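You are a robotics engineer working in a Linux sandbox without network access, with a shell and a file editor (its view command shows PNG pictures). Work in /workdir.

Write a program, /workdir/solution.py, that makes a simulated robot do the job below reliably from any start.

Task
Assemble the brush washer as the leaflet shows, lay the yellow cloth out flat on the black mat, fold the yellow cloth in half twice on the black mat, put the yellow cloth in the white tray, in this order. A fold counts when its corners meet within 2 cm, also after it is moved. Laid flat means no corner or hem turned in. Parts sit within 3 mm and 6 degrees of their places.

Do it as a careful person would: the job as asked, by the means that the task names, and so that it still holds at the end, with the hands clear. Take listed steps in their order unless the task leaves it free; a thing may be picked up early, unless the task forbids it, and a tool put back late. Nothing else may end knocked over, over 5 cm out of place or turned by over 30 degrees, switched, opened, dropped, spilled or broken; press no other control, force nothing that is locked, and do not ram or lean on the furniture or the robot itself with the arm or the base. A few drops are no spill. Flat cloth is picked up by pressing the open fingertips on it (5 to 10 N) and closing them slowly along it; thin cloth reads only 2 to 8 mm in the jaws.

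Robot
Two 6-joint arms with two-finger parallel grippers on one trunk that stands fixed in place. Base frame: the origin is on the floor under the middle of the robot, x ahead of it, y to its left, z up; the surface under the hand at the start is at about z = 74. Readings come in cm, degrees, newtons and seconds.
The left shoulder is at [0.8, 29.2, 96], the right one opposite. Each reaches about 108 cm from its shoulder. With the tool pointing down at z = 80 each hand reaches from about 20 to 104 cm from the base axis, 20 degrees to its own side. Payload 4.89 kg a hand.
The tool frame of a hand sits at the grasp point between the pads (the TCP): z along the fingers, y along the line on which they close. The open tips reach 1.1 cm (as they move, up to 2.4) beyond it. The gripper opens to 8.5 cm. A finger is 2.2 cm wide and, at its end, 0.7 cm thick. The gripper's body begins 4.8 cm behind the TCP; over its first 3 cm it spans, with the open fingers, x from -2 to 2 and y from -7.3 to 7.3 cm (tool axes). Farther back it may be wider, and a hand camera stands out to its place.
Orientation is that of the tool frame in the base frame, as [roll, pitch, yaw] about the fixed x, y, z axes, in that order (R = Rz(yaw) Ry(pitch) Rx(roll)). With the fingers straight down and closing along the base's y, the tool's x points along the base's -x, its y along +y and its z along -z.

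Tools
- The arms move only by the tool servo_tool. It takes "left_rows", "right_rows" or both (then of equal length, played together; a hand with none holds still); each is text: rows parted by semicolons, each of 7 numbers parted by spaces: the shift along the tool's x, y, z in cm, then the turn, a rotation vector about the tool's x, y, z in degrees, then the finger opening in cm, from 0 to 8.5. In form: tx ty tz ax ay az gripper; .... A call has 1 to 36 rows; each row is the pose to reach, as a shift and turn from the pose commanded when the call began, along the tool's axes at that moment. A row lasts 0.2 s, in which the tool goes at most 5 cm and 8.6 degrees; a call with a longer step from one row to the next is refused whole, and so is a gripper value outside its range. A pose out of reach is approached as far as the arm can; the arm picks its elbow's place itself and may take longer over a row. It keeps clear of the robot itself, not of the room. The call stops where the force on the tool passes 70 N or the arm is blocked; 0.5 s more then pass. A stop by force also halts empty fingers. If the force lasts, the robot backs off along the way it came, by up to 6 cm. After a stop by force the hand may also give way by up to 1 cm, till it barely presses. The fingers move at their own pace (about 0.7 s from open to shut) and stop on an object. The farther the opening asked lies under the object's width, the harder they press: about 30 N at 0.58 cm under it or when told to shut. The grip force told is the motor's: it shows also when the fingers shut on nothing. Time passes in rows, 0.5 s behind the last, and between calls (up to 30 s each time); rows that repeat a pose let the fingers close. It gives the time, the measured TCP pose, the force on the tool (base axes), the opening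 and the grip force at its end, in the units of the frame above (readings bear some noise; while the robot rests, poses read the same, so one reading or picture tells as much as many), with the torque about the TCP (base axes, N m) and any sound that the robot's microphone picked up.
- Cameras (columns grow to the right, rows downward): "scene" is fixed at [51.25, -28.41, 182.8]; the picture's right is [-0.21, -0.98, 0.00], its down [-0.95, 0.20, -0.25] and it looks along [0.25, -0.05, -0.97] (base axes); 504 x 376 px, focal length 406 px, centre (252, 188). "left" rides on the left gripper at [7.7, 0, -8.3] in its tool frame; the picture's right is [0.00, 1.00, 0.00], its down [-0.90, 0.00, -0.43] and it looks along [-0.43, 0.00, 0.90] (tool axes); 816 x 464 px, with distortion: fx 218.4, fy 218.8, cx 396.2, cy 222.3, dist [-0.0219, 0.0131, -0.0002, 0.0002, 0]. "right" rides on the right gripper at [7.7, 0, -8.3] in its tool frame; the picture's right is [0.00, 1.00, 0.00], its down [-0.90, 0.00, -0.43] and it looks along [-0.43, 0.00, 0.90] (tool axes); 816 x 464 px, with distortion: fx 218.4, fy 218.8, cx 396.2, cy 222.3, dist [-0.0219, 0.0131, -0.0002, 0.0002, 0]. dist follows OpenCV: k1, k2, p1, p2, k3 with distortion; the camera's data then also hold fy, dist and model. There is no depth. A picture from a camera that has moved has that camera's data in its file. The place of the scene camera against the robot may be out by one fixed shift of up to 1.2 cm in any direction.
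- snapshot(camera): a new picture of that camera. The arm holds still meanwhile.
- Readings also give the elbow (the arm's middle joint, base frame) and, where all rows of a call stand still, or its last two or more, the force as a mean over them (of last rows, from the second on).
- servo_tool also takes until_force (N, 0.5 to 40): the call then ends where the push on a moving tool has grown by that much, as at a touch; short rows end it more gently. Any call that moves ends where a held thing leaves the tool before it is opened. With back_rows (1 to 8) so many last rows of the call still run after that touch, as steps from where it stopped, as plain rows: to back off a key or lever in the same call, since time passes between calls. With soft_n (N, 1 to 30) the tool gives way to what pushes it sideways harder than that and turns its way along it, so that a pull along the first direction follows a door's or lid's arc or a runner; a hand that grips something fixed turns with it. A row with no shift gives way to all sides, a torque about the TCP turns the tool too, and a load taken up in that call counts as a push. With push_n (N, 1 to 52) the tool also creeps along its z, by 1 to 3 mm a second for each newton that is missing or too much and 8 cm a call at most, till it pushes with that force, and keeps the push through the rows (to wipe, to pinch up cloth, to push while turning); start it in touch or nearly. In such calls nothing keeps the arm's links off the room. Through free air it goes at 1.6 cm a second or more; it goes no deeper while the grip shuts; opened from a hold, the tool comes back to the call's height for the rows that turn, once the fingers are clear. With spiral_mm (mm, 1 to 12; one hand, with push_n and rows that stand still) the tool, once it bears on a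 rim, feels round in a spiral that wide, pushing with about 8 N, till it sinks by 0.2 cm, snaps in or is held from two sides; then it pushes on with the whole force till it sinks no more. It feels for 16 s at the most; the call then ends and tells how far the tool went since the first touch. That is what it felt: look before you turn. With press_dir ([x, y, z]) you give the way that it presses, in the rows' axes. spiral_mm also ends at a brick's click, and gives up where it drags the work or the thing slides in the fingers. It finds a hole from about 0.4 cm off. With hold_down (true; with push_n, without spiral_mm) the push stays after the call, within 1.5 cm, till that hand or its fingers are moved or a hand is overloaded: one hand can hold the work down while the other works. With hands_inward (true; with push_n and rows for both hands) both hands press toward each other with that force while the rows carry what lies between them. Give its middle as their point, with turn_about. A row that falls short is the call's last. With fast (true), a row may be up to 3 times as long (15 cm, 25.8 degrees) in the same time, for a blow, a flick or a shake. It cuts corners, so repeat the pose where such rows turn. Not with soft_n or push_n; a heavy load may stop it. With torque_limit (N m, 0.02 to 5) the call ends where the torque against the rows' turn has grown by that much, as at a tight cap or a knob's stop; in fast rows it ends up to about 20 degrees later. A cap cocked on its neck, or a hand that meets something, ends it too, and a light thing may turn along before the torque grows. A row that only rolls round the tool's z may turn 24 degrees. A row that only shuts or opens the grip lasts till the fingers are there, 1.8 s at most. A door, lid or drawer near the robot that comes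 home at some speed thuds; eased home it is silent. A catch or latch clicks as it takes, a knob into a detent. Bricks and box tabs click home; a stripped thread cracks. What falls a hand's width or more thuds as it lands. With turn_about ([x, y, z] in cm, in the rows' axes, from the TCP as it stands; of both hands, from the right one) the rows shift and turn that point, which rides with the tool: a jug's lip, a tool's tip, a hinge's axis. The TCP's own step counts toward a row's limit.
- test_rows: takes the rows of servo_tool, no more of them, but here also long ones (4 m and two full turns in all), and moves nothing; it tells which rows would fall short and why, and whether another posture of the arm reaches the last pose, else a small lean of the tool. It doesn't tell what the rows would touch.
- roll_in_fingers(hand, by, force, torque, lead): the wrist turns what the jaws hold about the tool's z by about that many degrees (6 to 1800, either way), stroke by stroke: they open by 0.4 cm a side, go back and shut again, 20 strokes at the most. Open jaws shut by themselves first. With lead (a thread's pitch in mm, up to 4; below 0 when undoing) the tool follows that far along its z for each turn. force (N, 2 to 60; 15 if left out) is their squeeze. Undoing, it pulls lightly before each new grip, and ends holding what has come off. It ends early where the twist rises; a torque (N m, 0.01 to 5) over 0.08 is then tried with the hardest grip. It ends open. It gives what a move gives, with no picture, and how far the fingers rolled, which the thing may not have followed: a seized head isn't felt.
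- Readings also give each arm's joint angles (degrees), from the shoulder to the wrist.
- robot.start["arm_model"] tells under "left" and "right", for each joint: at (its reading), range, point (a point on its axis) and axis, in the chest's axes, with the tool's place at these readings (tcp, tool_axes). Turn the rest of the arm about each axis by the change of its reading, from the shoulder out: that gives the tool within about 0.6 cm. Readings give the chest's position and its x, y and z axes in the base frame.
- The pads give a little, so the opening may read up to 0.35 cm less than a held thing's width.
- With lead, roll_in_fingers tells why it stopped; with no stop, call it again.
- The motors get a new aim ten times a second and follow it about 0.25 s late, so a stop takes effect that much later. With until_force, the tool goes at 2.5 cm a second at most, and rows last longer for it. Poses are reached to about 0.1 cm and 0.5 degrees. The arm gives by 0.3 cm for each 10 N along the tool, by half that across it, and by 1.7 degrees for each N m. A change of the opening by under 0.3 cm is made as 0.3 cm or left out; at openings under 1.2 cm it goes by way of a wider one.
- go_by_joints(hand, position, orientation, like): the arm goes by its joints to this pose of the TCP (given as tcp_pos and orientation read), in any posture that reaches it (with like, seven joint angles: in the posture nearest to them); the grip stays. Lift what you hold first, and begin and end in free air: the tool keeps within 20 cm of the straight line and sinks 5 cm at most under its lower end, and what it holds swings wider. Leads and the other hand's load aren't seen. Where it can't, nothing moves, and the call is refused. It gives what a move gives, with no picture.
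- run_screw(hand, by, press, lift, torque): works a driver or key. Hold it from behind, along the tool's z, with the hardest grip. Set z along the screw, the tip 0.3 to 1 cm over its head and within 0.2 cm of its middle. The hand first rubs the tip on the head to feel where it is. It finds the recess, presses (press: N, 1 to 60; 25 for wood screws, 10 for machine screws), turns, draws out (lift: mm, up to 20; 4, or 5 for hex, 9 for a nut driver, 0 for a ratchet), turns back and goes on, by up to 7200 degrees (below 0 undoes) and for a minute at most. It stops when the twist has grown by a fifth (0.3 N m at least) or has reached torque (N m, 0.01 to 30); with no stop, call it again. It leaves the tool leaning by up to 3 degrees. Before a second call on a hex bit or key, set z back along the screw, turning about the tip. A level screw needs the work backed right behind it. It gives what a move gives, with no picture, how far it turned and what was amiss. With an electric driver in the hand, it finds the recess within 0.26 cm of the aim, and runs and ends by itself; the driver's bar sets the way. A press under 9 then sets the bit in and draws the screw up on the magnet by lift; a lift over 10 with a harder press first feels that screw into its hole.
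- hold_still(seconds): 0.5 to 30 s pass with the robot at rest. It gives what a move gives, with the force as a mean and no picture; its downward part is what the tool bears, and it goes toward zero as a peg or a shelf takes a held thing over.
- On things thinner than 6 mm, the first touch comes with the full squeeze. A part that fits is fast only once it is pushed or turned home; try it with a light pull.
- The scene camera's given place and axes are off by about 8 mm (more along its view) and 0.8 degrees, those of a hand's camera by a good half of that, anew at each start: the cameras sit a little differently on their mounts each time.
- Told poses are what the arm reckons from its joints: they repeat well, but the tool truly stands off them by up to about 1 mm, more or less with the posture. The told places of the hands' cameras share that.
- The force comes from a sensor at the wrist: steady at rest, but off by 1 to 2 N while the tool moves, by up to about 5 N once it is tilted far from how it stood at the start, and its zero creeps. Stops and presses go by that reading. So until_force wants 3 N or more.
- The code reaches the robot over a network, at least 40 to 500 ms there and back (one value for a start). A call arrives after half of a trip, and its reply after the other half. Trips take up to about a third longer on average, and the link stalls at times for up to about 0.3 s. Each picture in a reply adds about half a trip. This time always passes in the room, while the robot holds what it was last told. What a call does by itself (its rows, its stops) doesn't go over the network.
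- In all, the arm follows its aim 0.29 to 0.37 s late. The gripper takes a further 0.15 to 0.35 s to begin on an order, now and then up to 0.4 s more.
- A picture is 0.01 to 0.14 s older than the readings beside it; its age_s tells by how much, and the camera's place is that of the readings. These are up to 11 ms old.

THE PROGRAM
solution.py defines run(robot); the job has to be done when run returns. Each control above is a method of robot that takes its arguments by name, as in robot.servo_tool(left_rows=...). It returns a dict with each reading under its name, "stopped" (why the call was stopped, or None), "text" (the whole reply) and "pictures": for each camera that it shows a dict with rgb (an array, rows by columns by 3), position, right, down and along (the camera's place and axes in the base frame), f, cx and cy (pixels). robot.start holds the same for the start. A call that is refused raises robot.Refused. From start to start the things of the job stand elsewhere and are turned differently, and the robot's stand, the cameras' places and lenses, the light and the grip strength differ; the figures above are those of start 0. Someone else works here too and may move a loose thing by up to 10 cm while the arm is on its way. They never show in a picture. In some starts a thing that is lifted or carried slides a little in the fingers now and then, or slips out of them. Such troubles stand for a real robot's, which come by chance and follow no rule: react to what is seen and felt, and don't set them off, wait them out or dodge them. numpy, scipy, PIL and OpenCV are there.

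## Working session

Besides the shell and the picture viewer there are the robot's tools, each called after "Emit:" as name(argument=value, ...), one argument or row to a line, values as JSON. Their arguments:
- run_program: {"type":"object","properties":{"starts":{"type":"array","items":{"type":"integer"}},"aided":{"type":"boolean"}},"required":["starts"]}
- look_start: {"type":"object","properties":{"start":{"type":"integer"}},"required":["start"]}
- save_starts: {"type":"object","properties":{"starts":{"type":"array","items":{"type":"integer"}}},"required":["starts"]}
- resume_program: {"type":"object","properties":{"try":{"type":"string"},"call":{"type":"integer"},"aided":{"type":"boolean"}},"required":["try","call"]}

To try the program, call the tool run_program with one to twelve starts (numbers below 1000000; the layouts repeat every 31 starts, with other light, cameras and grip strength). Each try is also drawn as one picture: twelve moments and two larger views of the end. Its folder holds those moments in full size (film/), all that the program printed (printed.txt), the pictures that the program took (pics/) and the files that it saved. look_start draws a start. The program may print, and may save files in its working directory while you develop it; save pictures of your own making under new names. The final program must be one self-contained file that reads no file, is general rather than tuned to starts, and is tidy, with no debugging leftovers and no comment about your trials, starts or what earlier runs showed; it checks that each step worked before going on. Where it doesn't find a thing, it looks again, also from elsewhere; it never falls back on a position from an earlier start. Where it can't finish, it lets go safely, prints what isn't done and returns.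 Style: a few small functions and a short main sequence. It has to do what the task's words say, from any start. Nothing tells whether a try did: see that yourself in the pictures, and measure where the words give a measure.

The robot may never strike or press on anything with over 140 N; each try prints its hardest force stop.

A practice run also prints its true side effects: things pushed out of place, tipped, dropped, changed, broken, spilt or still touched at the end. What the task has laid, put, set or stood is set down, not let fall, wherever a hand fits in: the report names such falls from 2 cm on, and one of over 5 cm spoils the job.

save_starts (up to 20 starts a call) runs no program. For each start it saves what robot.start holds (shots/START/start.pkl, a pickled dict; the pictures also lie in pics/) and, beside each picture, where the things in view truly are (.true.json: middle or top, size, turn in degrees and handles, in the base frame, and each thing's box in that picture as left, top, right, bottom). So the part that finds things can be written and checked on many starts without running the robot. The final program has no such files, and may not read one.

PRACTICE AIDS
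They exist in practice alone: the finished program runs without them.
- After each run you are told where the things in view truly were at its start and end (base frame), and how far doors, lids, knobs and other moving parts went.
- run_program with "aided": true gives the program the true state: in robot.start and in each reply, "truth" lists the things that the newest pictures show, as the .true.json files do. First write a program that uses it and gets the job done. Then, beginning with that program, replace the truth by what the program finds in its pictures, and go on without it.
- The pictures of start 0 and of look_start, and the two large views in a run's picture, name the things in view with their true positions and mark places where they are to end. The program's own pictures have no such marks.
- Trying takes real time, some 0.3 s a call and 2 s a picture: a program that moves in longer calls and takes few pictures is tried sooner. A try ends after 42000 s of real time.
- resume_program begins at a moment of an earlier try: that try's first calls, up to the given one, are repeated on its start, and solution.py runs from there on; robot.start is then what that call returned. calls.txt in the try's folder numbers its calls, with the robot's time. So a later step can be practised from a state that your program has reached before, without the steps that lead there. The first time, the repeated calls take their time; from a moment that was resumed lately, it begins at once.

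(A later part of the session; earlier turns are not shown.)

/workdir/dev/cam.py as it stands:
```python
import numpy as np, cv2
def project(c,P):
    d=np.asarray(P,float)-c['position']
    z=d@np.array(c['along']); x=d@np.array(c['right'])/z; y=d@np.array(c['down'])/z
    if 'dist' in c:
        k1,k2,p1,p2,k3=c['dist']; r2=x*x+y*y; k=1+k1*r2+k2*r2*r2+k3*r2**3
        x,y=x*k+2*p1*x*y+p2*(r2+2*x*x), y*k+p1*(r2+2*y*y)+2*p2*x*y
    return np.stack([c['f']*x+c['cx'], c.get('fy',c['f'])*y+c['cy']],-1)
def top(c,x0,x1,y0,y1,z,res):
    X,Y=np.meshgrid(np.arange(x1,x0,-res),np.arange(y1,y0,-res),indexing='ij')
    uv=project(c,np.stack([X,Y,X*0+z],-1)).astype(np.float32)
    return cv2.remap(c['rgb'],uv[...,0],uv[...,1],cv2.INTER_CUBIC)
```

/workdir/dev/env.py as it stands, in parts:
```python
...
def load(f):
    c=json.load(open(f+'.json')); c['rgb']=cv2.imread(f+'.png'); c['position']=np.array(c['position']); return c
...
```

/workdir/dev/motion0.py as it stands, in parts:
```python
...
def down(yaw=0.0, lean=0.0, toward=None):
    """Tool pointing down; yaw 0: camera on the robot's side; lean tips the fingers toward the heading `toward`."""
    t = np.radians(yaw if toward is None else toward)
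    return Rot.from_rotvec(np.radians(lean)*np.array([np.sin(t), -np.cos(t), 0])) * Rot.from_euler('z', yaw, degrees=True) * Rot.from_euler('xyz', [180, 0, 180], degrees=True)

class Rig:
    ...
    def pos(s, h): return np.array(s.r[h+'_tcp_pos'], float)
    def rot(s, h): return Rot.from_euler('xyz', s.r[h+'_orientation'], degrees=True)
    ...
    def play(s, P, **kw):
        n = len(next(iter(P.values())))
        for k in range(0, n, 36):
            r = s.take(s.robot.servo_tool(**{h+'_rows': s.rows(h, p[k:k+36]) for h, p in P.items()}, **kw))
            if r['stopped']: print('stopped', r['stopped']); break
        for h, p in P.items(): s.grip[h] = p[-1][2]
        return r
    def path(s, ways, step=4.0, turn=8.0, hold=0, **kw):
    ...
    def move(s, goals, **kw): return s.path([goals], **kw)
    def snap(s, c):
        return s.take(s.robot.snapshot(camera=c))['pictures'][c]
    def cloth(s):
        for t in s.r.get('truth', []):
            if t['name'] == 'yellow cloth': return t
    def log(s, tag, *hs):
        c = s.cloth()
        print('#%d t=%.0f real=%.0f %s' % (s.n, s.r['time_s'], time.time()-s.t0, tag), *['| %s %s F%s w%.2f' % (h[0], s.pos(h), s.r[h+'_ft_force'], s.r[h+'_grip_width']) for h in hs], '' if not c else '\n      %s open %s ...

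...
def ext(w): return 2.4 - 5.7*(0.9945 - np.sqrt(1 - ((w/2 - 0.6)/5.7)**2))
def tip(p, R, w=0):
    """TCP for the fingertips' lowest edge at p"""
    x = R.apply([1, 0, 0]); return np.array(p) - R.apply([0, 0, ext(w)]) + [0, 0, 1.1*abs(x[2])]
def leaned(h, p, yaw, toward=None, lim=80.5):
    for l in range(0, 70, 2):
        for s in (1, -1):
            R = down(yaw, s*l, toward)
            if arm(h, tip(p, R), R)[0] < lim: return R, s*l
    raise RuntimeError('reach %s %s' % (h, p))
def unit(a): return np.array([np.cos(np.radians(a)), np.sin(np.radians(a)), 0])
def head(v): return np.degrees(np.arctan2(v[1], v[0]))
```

View /workdir/viz/a.png

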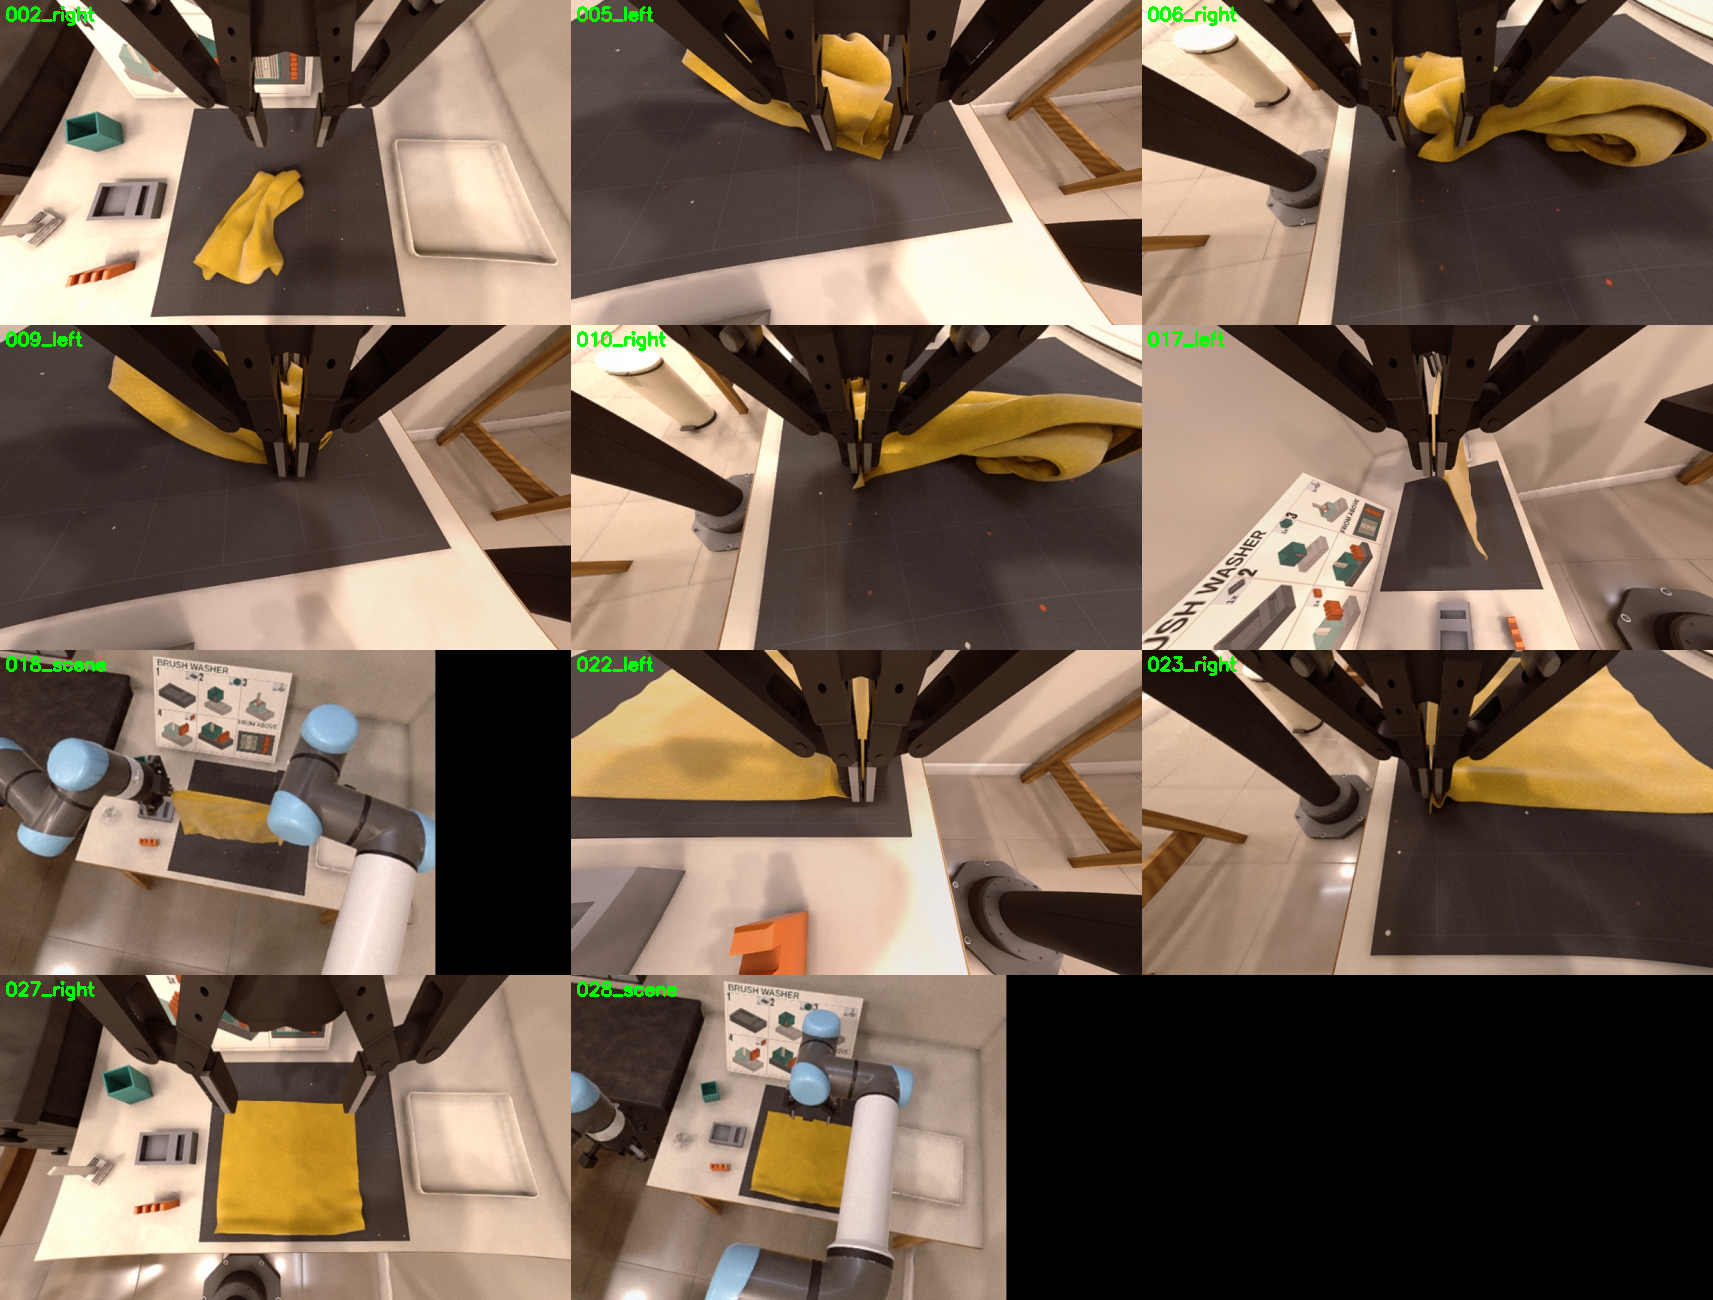

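View /workdir/viz/b.png

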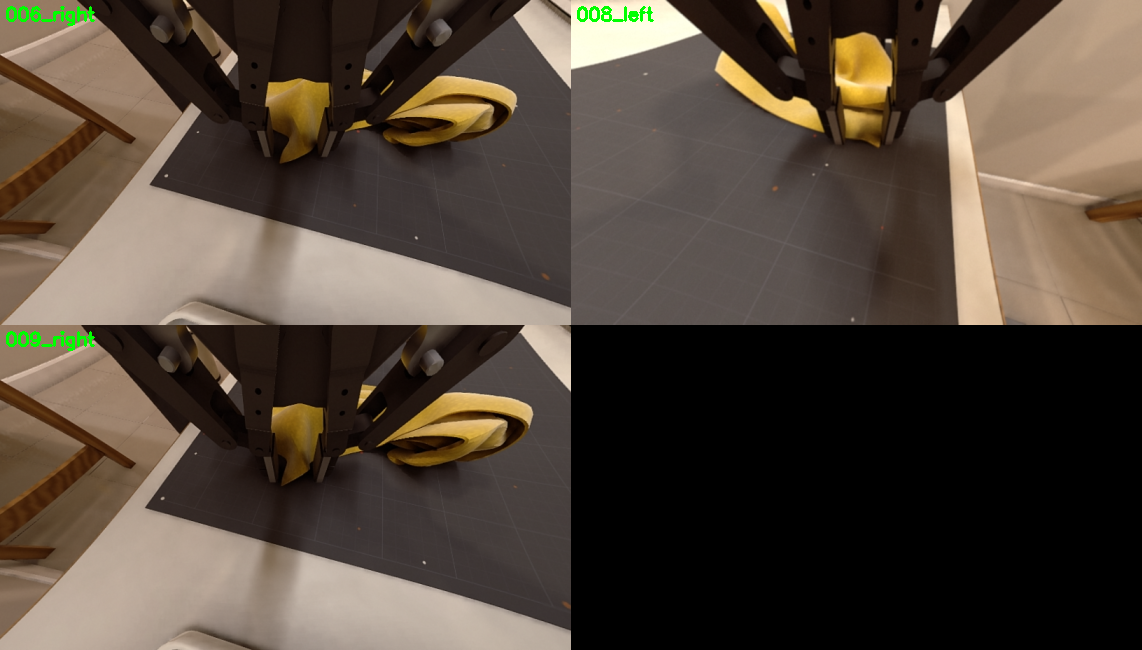

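View /workdir/viz/m.png

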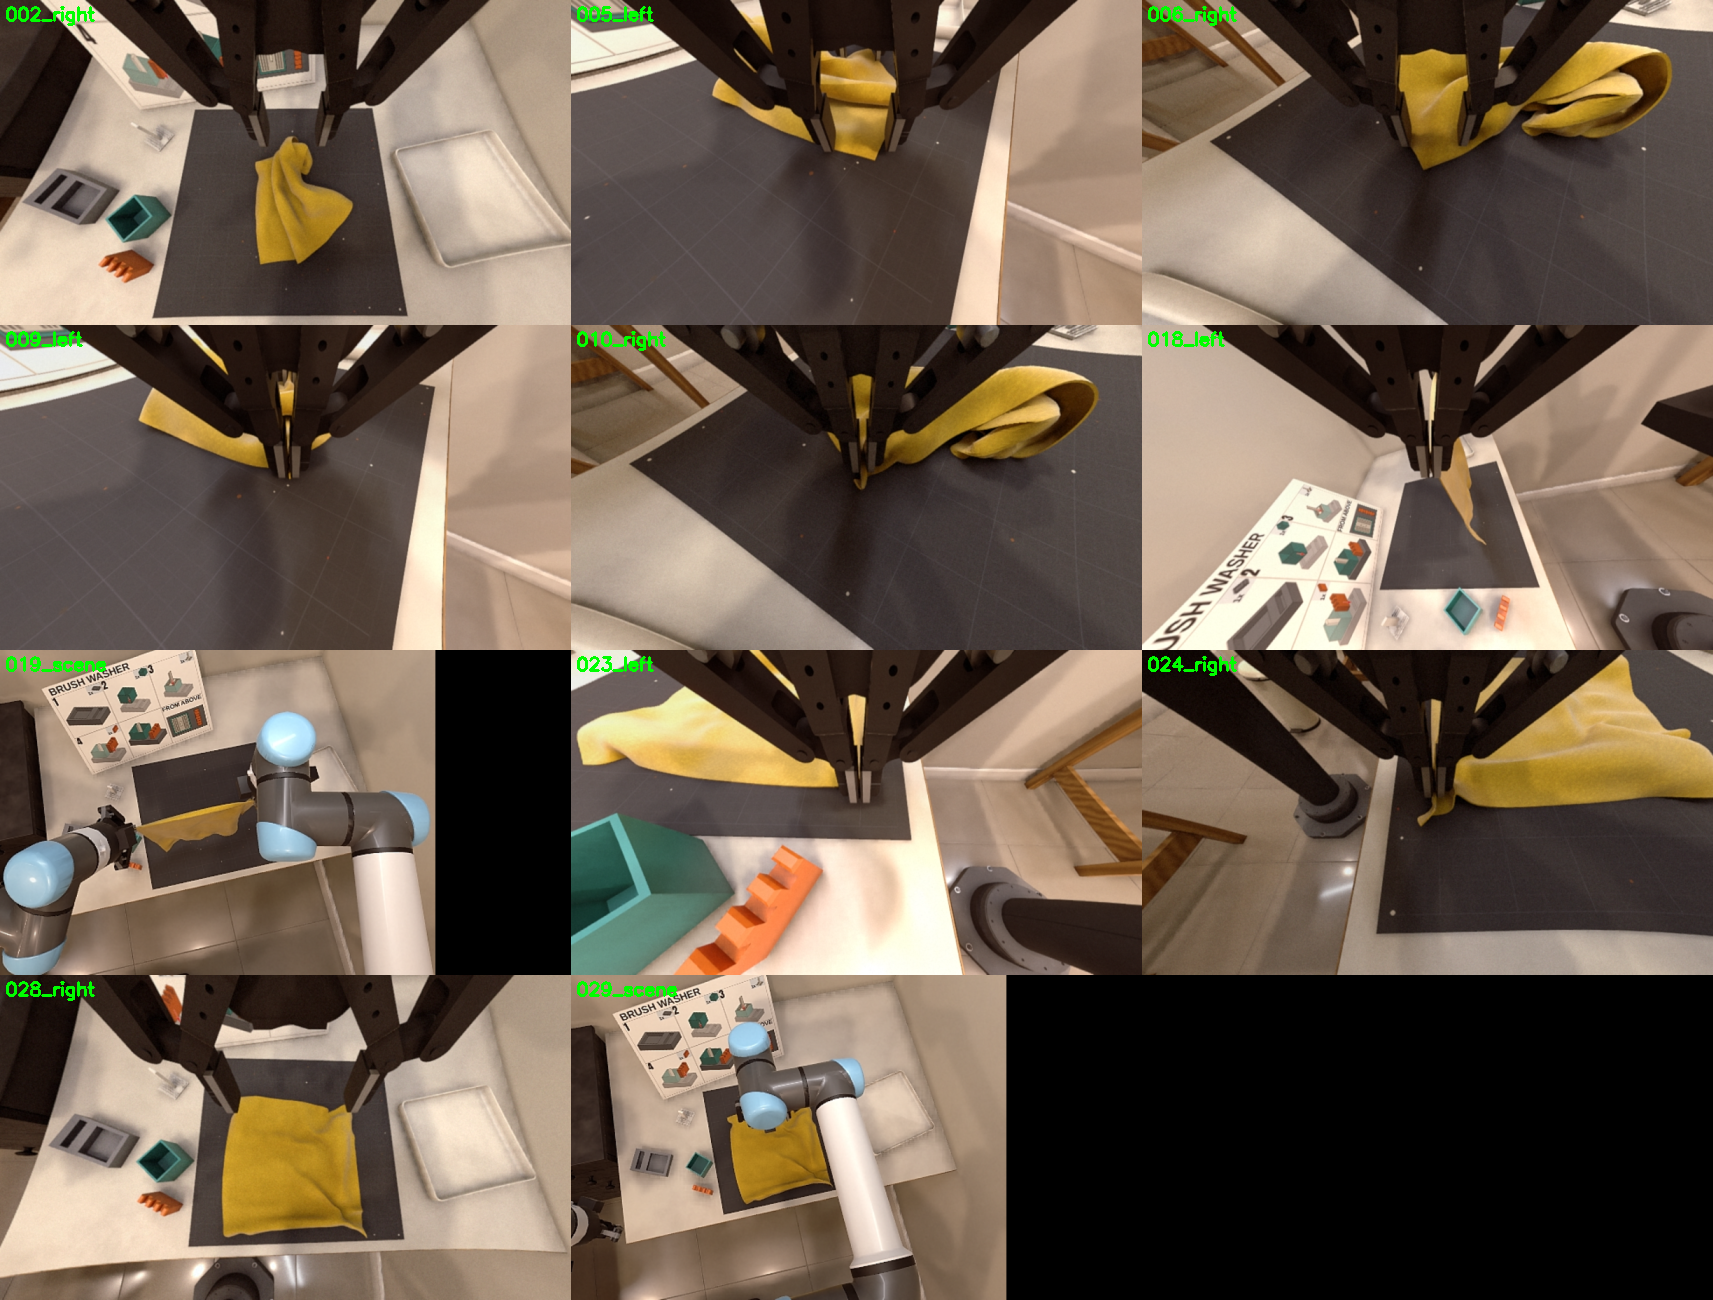

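```bash
cd /workdir; cat > dev/dims.py <<'E'
import sys; sys.path.insert(0,'dev')
from env import *
def ptop(c,ctr,yaw,z,hx,hy,res=0.02):
    X,Y=np.meshgrid(np.arange(-hx,hx,res),np.arange(hy,-hy,-res)); a=np.radians(yaw)
    uv=project(c,np.stack([ctr[0]+X*np.cos(a)-Y*np.sin(a),ctr[1]+X*np.sin(a)+Y*np.cos(a),X*0+z],-1)).astype(np.float32)
    im=cv2.remap(c['rgb'],uv[...,0],uv[...,1],cv2.INTER_CUBIC)
    im=(255*(im/255.)**0.8).astype(np.uint8)
    for k in range(-int(hx),int(hx)+1): cv2.line(im,(int((k+hx)/res),0),(int((k+hx)/res),12),(0,0,255),1)
    for k in range(-int(hy),int(hy)+1): cv2.line(im,(0,int((k+hy)/res)),(12,int((k+hy)/res)),(0,0,255),1)
    return im
if __name__=='__main__':
    d='runs/003_start0/pics/'; L=lambda k:load(d+f'{k:03d}_left')
    a=np.hstack([ptop(L(k),(78.7,6.7),68,76.2,7,5) for k in (18,23)])
    b=np.hstack([ptop(L(21),(74.6,-7.5),-132,78.4,3.5,5),ptop(L(32),(74.6,-7.5),-132,78.4,3.5,5),ptop(L(21),(67.1,-7.3),-28,78.1,3.5,5),ptop(L(23),(91.3,-5.1),149,74.4,3.5,5)])
    cv2.imwrite('viz/a.png',np.vstack([a,b]))
E
python3 dev/dims.py; python3 -c "
import pickle,cv2,numpy as np
s=pickle.load(open('shots/20/start.pkl','rb'))['pictures']['scene']['rgb'][:,:,::-1]
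t=pickle.load(open('shots/16/start.pkl','rb'))['pictures']['scene']['rgb'][:,:,::-1]
cv2.imwrite('viz/b.png',np.hstack([cv2.resize(s[220:350,40:300],None,fx=4,fy=4,interpolation=cv2.INTER_CUBIC),cv2.resize(t[90:220,330:460],None,fx=4,fy=4,interpolation=cv2.INTER_CUBIC)]))"
```

```text
(no output)
```

View /workdir/viz/a.png

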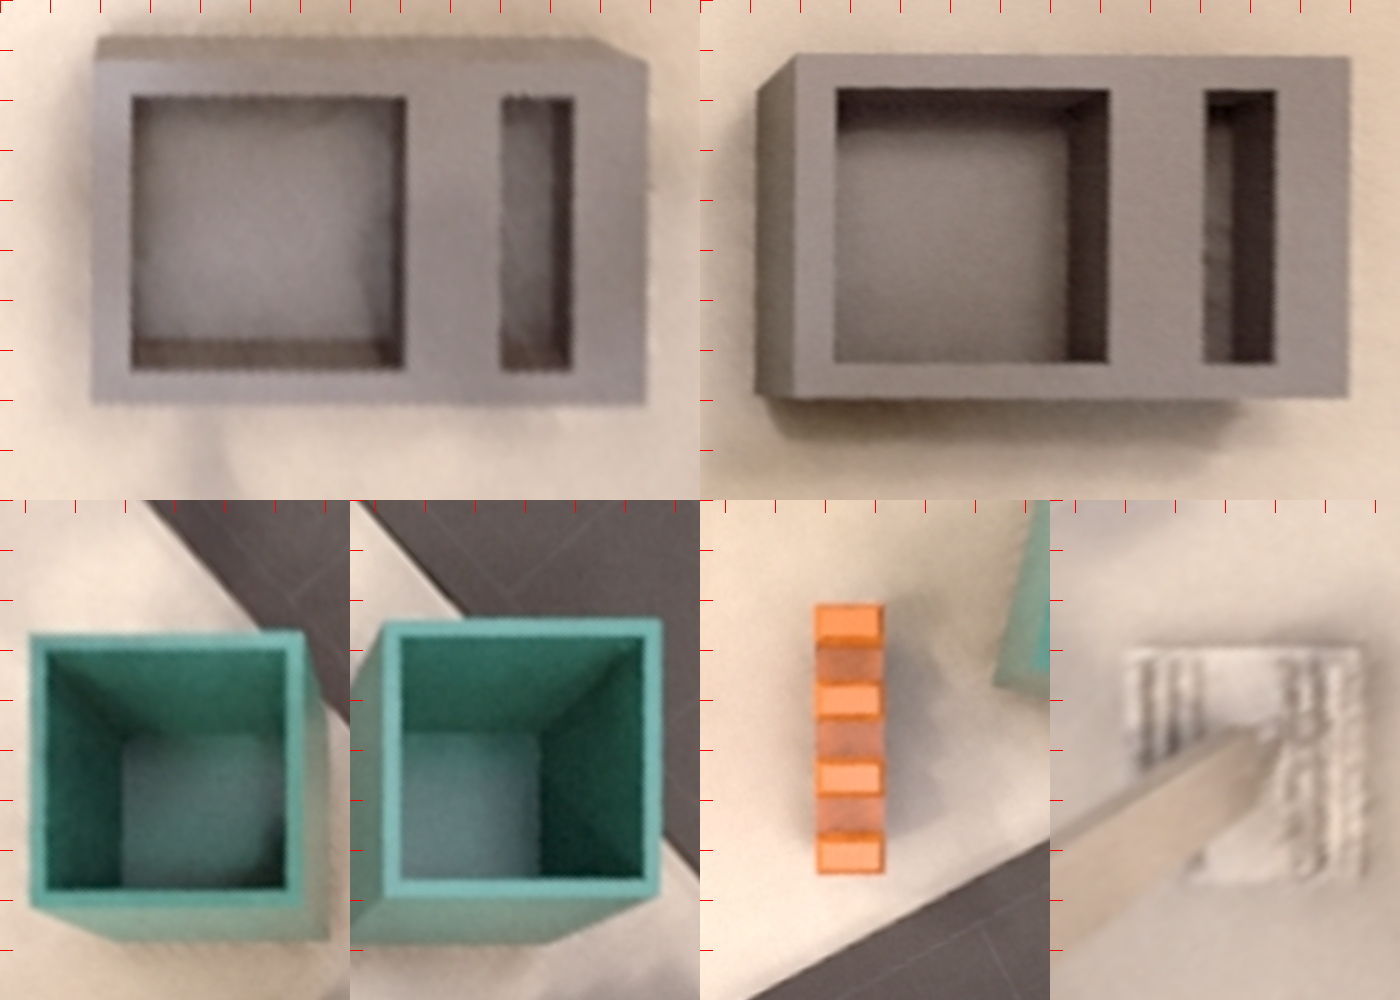

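View /workdir/viz/b.png

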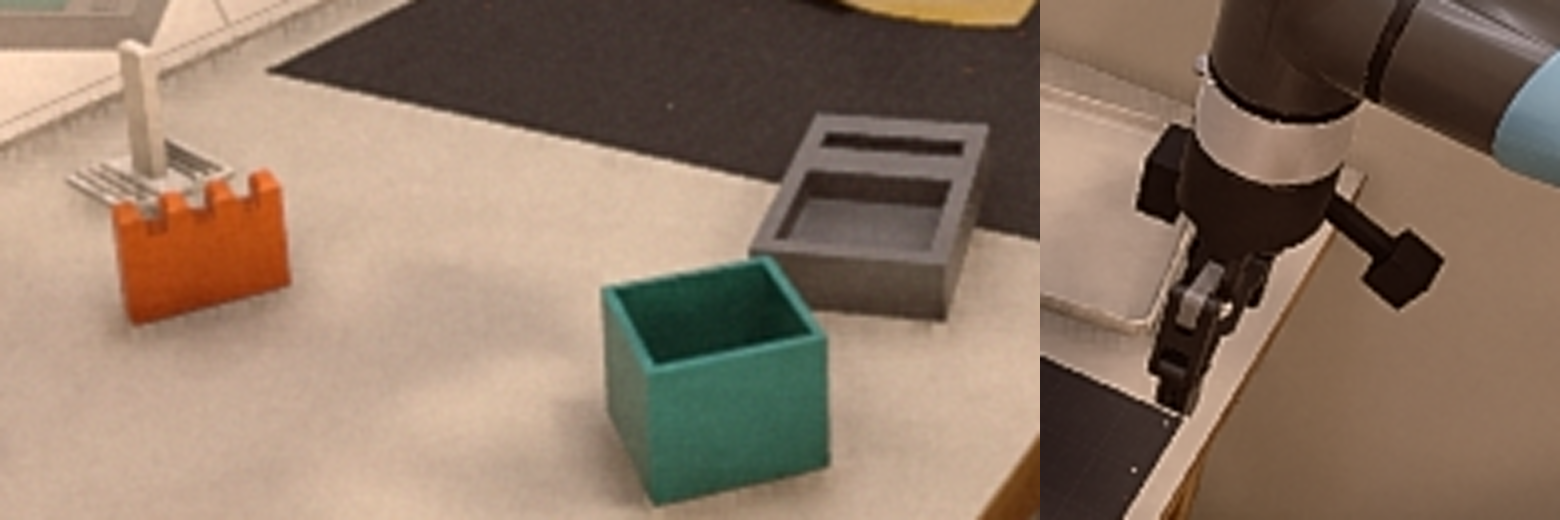

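```bash
cd /workdir
python3 - <<'E' > dev/ids.py
import pickle
print('IDS =',{tuple(pickle.load(open(f'/workdir/shots/{i}/start.pkl','rb'))['right_tcp_pos'][:2]):i for i in range(31)})
print("def sid(robot): return min(IDS.items(), key=lambda k: np.hypot(*(np.array(k[0])-robot.start['right_tcp_pos'][:2])))[1]")
E
cat > dev/exp1.py <<'E'

import builtins
_f = open('log.txt', 'w')
def print(*a): builtins.print(*a, file=_f, flush=True)
L, Rr = 'left', 'right'; B = (L, Rr); Z = 74.2
def corners(g): return np.array(g.cloth()['own_corners'])
def pinch(g, T, w):
    """T: hand -> (centre, yaw)"""
    P = {}
    for h, (p, yaw) in T.items():
        p = np.array([p[0], p[1], Z]); R, l = leaned(h, p, yaw); P[h] = (p, R); print('  pinch', h, p, round(yaw), l)
    g.path([{h: (tip(p+[0,0,9], R), R, w) for h, (p, R) in P.items()}, {h: (tip(p+[0,0,0.5], R, w), R, w) for h, (p, R) in P.items()}])
    ws = [w, w] + list(np.arange(w-0.9, 1.15, -0.9)) + [0, 0]
    for k in range(3):
        r = g.play({h: [(g.pos(h), g.rot(h), x) for x in ws] for h in T}, push_n=7)
        if not r['stopped']: break
        m = min(g.r[h+'_grip_width'] for h in T); ws = [x for x in ws if x < m-0.3] or [0, 0]
    g.log('pinched', *T)
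    g.move({h: (g.pos(h)+[0,0,5], None, 0) for h in T}, step=2); g.log('up', *T)
    return all(g.r[h+'_grip_width'] > 0.06 for h in T)
def look(g, c, tag):
    g.path([{h: (g.pos(h)+[0,0,6], None) for h in B if g.pos(h)[2] < 90} or {Rr: (None, None)}])
    g.move({L: ([60,5,100], down(-60)), Rr: ([c[0]+7,c[1],102], down(0,-8), 8.5)}, hold=1); g.snap(Rr); g.log('LOOK '+tag)
def pair(g, w, D):
    C = corners(g); cl, cr = C[3], C[2]
    e = cl - cr; e[2]=0; e/=np.linalg.norm(e); hin = head(e)-90
    return {L: (cl + unit(hin)*(D-w/2) - e*1.2, hin-90), Rr: (cr + unit(hin)*(D-w/2) + e*1.2, hin+90)}, hin
def spread(g, mat, w, D, rel):
    T, hin = pair(g, w, D)
    if not pinch(g, T, w): return False
    yl = mat[1]+21-4; xn = mat[0]-20+2+D*0.7
    def pose(x, z, span, ll, lr):
        Rl = down(-90, ll, -35); Rq = down(90, lr, 0)
        return {L: (tip([x, yl, z], Rl), Rl, 0), Rr: (tip([x, yl-span, z], Rq), Rq, 0)}
    tp = lambda h: g.pos(h) + g.rot(h).apply([0,0,2.4])
    span = min(np.linalg.norm(tp(L)-tp(Rr)), 23)
    g.move(pose(72, Z+32, span, 20, 0), step=3); g.log('lift', *B)
    g.move({Rr: (g.pos(Rr)+[0,span-31,0], None, 0)}, step=0.4, until_force=3); g.log('stretch', *B)
    span = np.linalg.norm(tp(L)-tp(Rr)) - 0.3; print('span', span)
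    g.path([pose(xn+30, Z+29, span, 55, 20)], step=3, hold=2); g.log('far', *B)
    g.path([pose(xn+26, Z+25, span, 45, 10), pose(xn+14, Z+11, span, 15, 0), pose(xn+4, Z+3, span, 0, 0), pose(xn, Z+rel, span, 0, 0)], step=2); g.log('laid', *B)
    g.move({h: (None, None, 6) for h in B}); g.log('open', *B)
    return True
def cloth_part(g, mat, tray, w, D, rel):
    c = np.array(mat)+[-4,3,0]
    look(g, mat, 'heap')
    ok = spread(g, mat, 4, 3.3, rel); 
    if not ok: g.move({h: (None, None, 6) for h in B})
    look(g, c, 'round1')
    ok = spread(g, mat, w, D, rel)
    if not ok: g.move({h: (None, None, 6) for h in B})
    look(g, c, 'round2')
    if g.cloth()['lies_open'] < 0.85: return
    C = corners(g); T, hin = pair(g, w, D)
    if not pinch(g, T, w): return
    a = {h: np.array([*T[h][0][:2], Z]) for h in B}
    e = C[0]-C[1]; e[2]=0; e/=np.linalg.norm(e); hb = head(e)+90
    b = {L: C[0]+unit(hb)*D*0.7-e*1.2, Rr: C[1]+unit(hb)*D*0.7+e*1.2}
    ways = []
    for t in (50, 75, 100, 125, 150, 170, 180):
        o = {}
        for h in B:
            b[h][2] = Z
            p = a[h] + (b[h]-a[h])*(1-np.cos(np.radians(t)))/2 + [0,0,rel+0.5+8*np.sin(np.radians(t))]
            R, l = leaned(h, p, T[h][1], -35 if h == L else 0); o[h] = (tip(p, R), R, 0)
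        ways.append(o)
    g.path(ways, step=2); g.log('folded lean %s' % l, *B); g.snap(L); g.snap(Rr)
    g.move({h: (None, None, 6) for h in B}); g.log('open', *B)
    look(g, c+[6,0,0], 'fold1')
    C1 = corners(g); u = (C[3]+C[2]-C[0]-C[1]); u[2]=0; n=np.linalg.norm(u)/2; u/=2*n
    a = C[0] + u*n/4; b = C[1] + u*n/4; hd = head(b-a)
    w2, D2 = w+0.6, D+0.5
    p = a + unit(hd)*(D2-w2/2)
    if not pinch(g, {Rr: (p, hd+90)}, w2): return
    q = b - unit(hd)*D2*0.7; p[2]=q[2]=Z; ways=[]
    for t in (50, 75, 100, 125, 150, 170, 180):
        R = down(hd+90, -35*t/180, hd); s = p+(q-p)*(1-np.cos(np.radians(t)))/2 + [0,0,rel+1+9*np.sin(np.radians(t))]
        ways.append({Rr: (tip(s, R), R, 0)})
    g.path(ways, step=2); g.log('folded2', Rr); g.snap(Rr)
    g.move({Rr: (None, None, 5)}); g.log('open', Rr)
    g.move({Rr: (g.pos(Rr)-g.rot(Rr).apply([0,0,4]), None)})
    look(g, c+[6,-7,0], 'fold2')
    g.move({Rr: ([b[0]+2,b[1]+6,86], down(0,-8))}); g.snap(Rr)
    p = b - unit(hd)*1.3
    if not pinch(g, {Rr: (p, hd+90)}, 5): return
    ty = (tray['yaw']+45) % 90 - 45; t = np.array(tray['top']); R = down(ty-90); 
    R = down(hd+90-90+ty); d = unit(ty)
    g.path([{Rr: (g.pos(Rr)+[0,3,15], None, 0)}, {Rr: (tip(t+d*9+[0,0,18], R), R, 0)}], step=3, hold=2); g.log('over tray', Rr); g.snap(Rr)
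    g.path([{Rr: (tip(t+d*7+[0,0,13], R), R, 0)}, {Rr: (tip(t-d*1+[0,0,4], R), R, 0)}, {Rr: (tip(t-d*4.5+[0,0,rel+0.5], R), R, 0)}], step=1.5); g.log('in tray', Rr)
    g.move({Rr: (None, None, 6)}); look(g, t+[0,5,0], 'tray')

def run(robot):
    g = Rig(robot); k = sid(robot); tr = {t['name']+('T' if 'top' in t else ''): t for t in g.r['truth']}
    mat = tr['black matT']['top']; mx, my = mat[:2]; meta = []
    def shot(hs):
        for h in hs:
            pic = g.snap(h); meta.append(dict(hand=h, pic=pic, pos=g.pos(h), rpy=g.r[h+'_orientation'], w=g.r[h+'_grip_width'], truth=g.r['truth']))
    g.move({L: ([58,25,104], down(0), 8.5)})
    for p, yaw, lean in [((0,0,102),0,0), ((-6,-6,96),-80,10), ((2,6,96),80,10), ((-2,10,100),150,0), ((8,28,90),60,0), ((-8,32,88),90,0), ((-8,30,90),0,10)]:
        g.move({Rr: ([mx+p[0],my+p[1],p[2]], down(yaw,lean), 8.5)}, hold=1, step=5); shot([Rr])
    g.move({Rr: ([55,-50,104], down(0))}, step=5)
    for p, yaw, lean in [((-5,25,102),-50,10), ((-12,20,94),-110,10), ((-8,28,98),-170,0), ((-8,30,90),40,0), ((8,36,90),-10,10), ((-6,38,88),-80,0), ((-14,20,92),0,20)]:
        g.move({L: ([mx+p[0],my+p[1],p[2]], down(yaw,lean), 8.5)}, hold=1, step=5); shot([L])
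    tr.update({t['name']+('T' if 'top' in t else ''): t for m in meta for t in m['truth']})
    for name, w in (('scrubbing plate', 3), ('notched brush rest', 4), ('rinsing tank', 8), ('brush washer base', 8.5)):
        t = tr[name]; p = np.array(t['centre']); p[2] = 82; yaw = (t['yaw']+(0 if 'base' in name else 90)+120) % 180 - 120
        try: R, l = leaned(L, p, yaw, None if abs(yaw+30) < 45 else -30)
        except RuntimeError: continue
        if l > 26: continue
        g.move({L: (tip(p,R)+[0,0,2], R, w)}, hold=1, step=5); shot([L])
    pickle.dump(meta, open('views.pkl', 'wb'))
    g.move({L: (g.pos(L)+[0,0,8], None)})
    w, D = [(4, 3.3), (3, 2.3), (2.4, 1.7)][k % 3]; rel = [0.4, 1.5][k//3 % 2]; print('VARIANT', w, D, rel)
    cloth_part(g, mat, tr['white trayT'], w, D, rel)
E
cat dev/motion0.py dev/ids.py dev/exp1.py > solution.py; python3 -c "import solution"; rm -f log.txt
```

```text
(no output)
```

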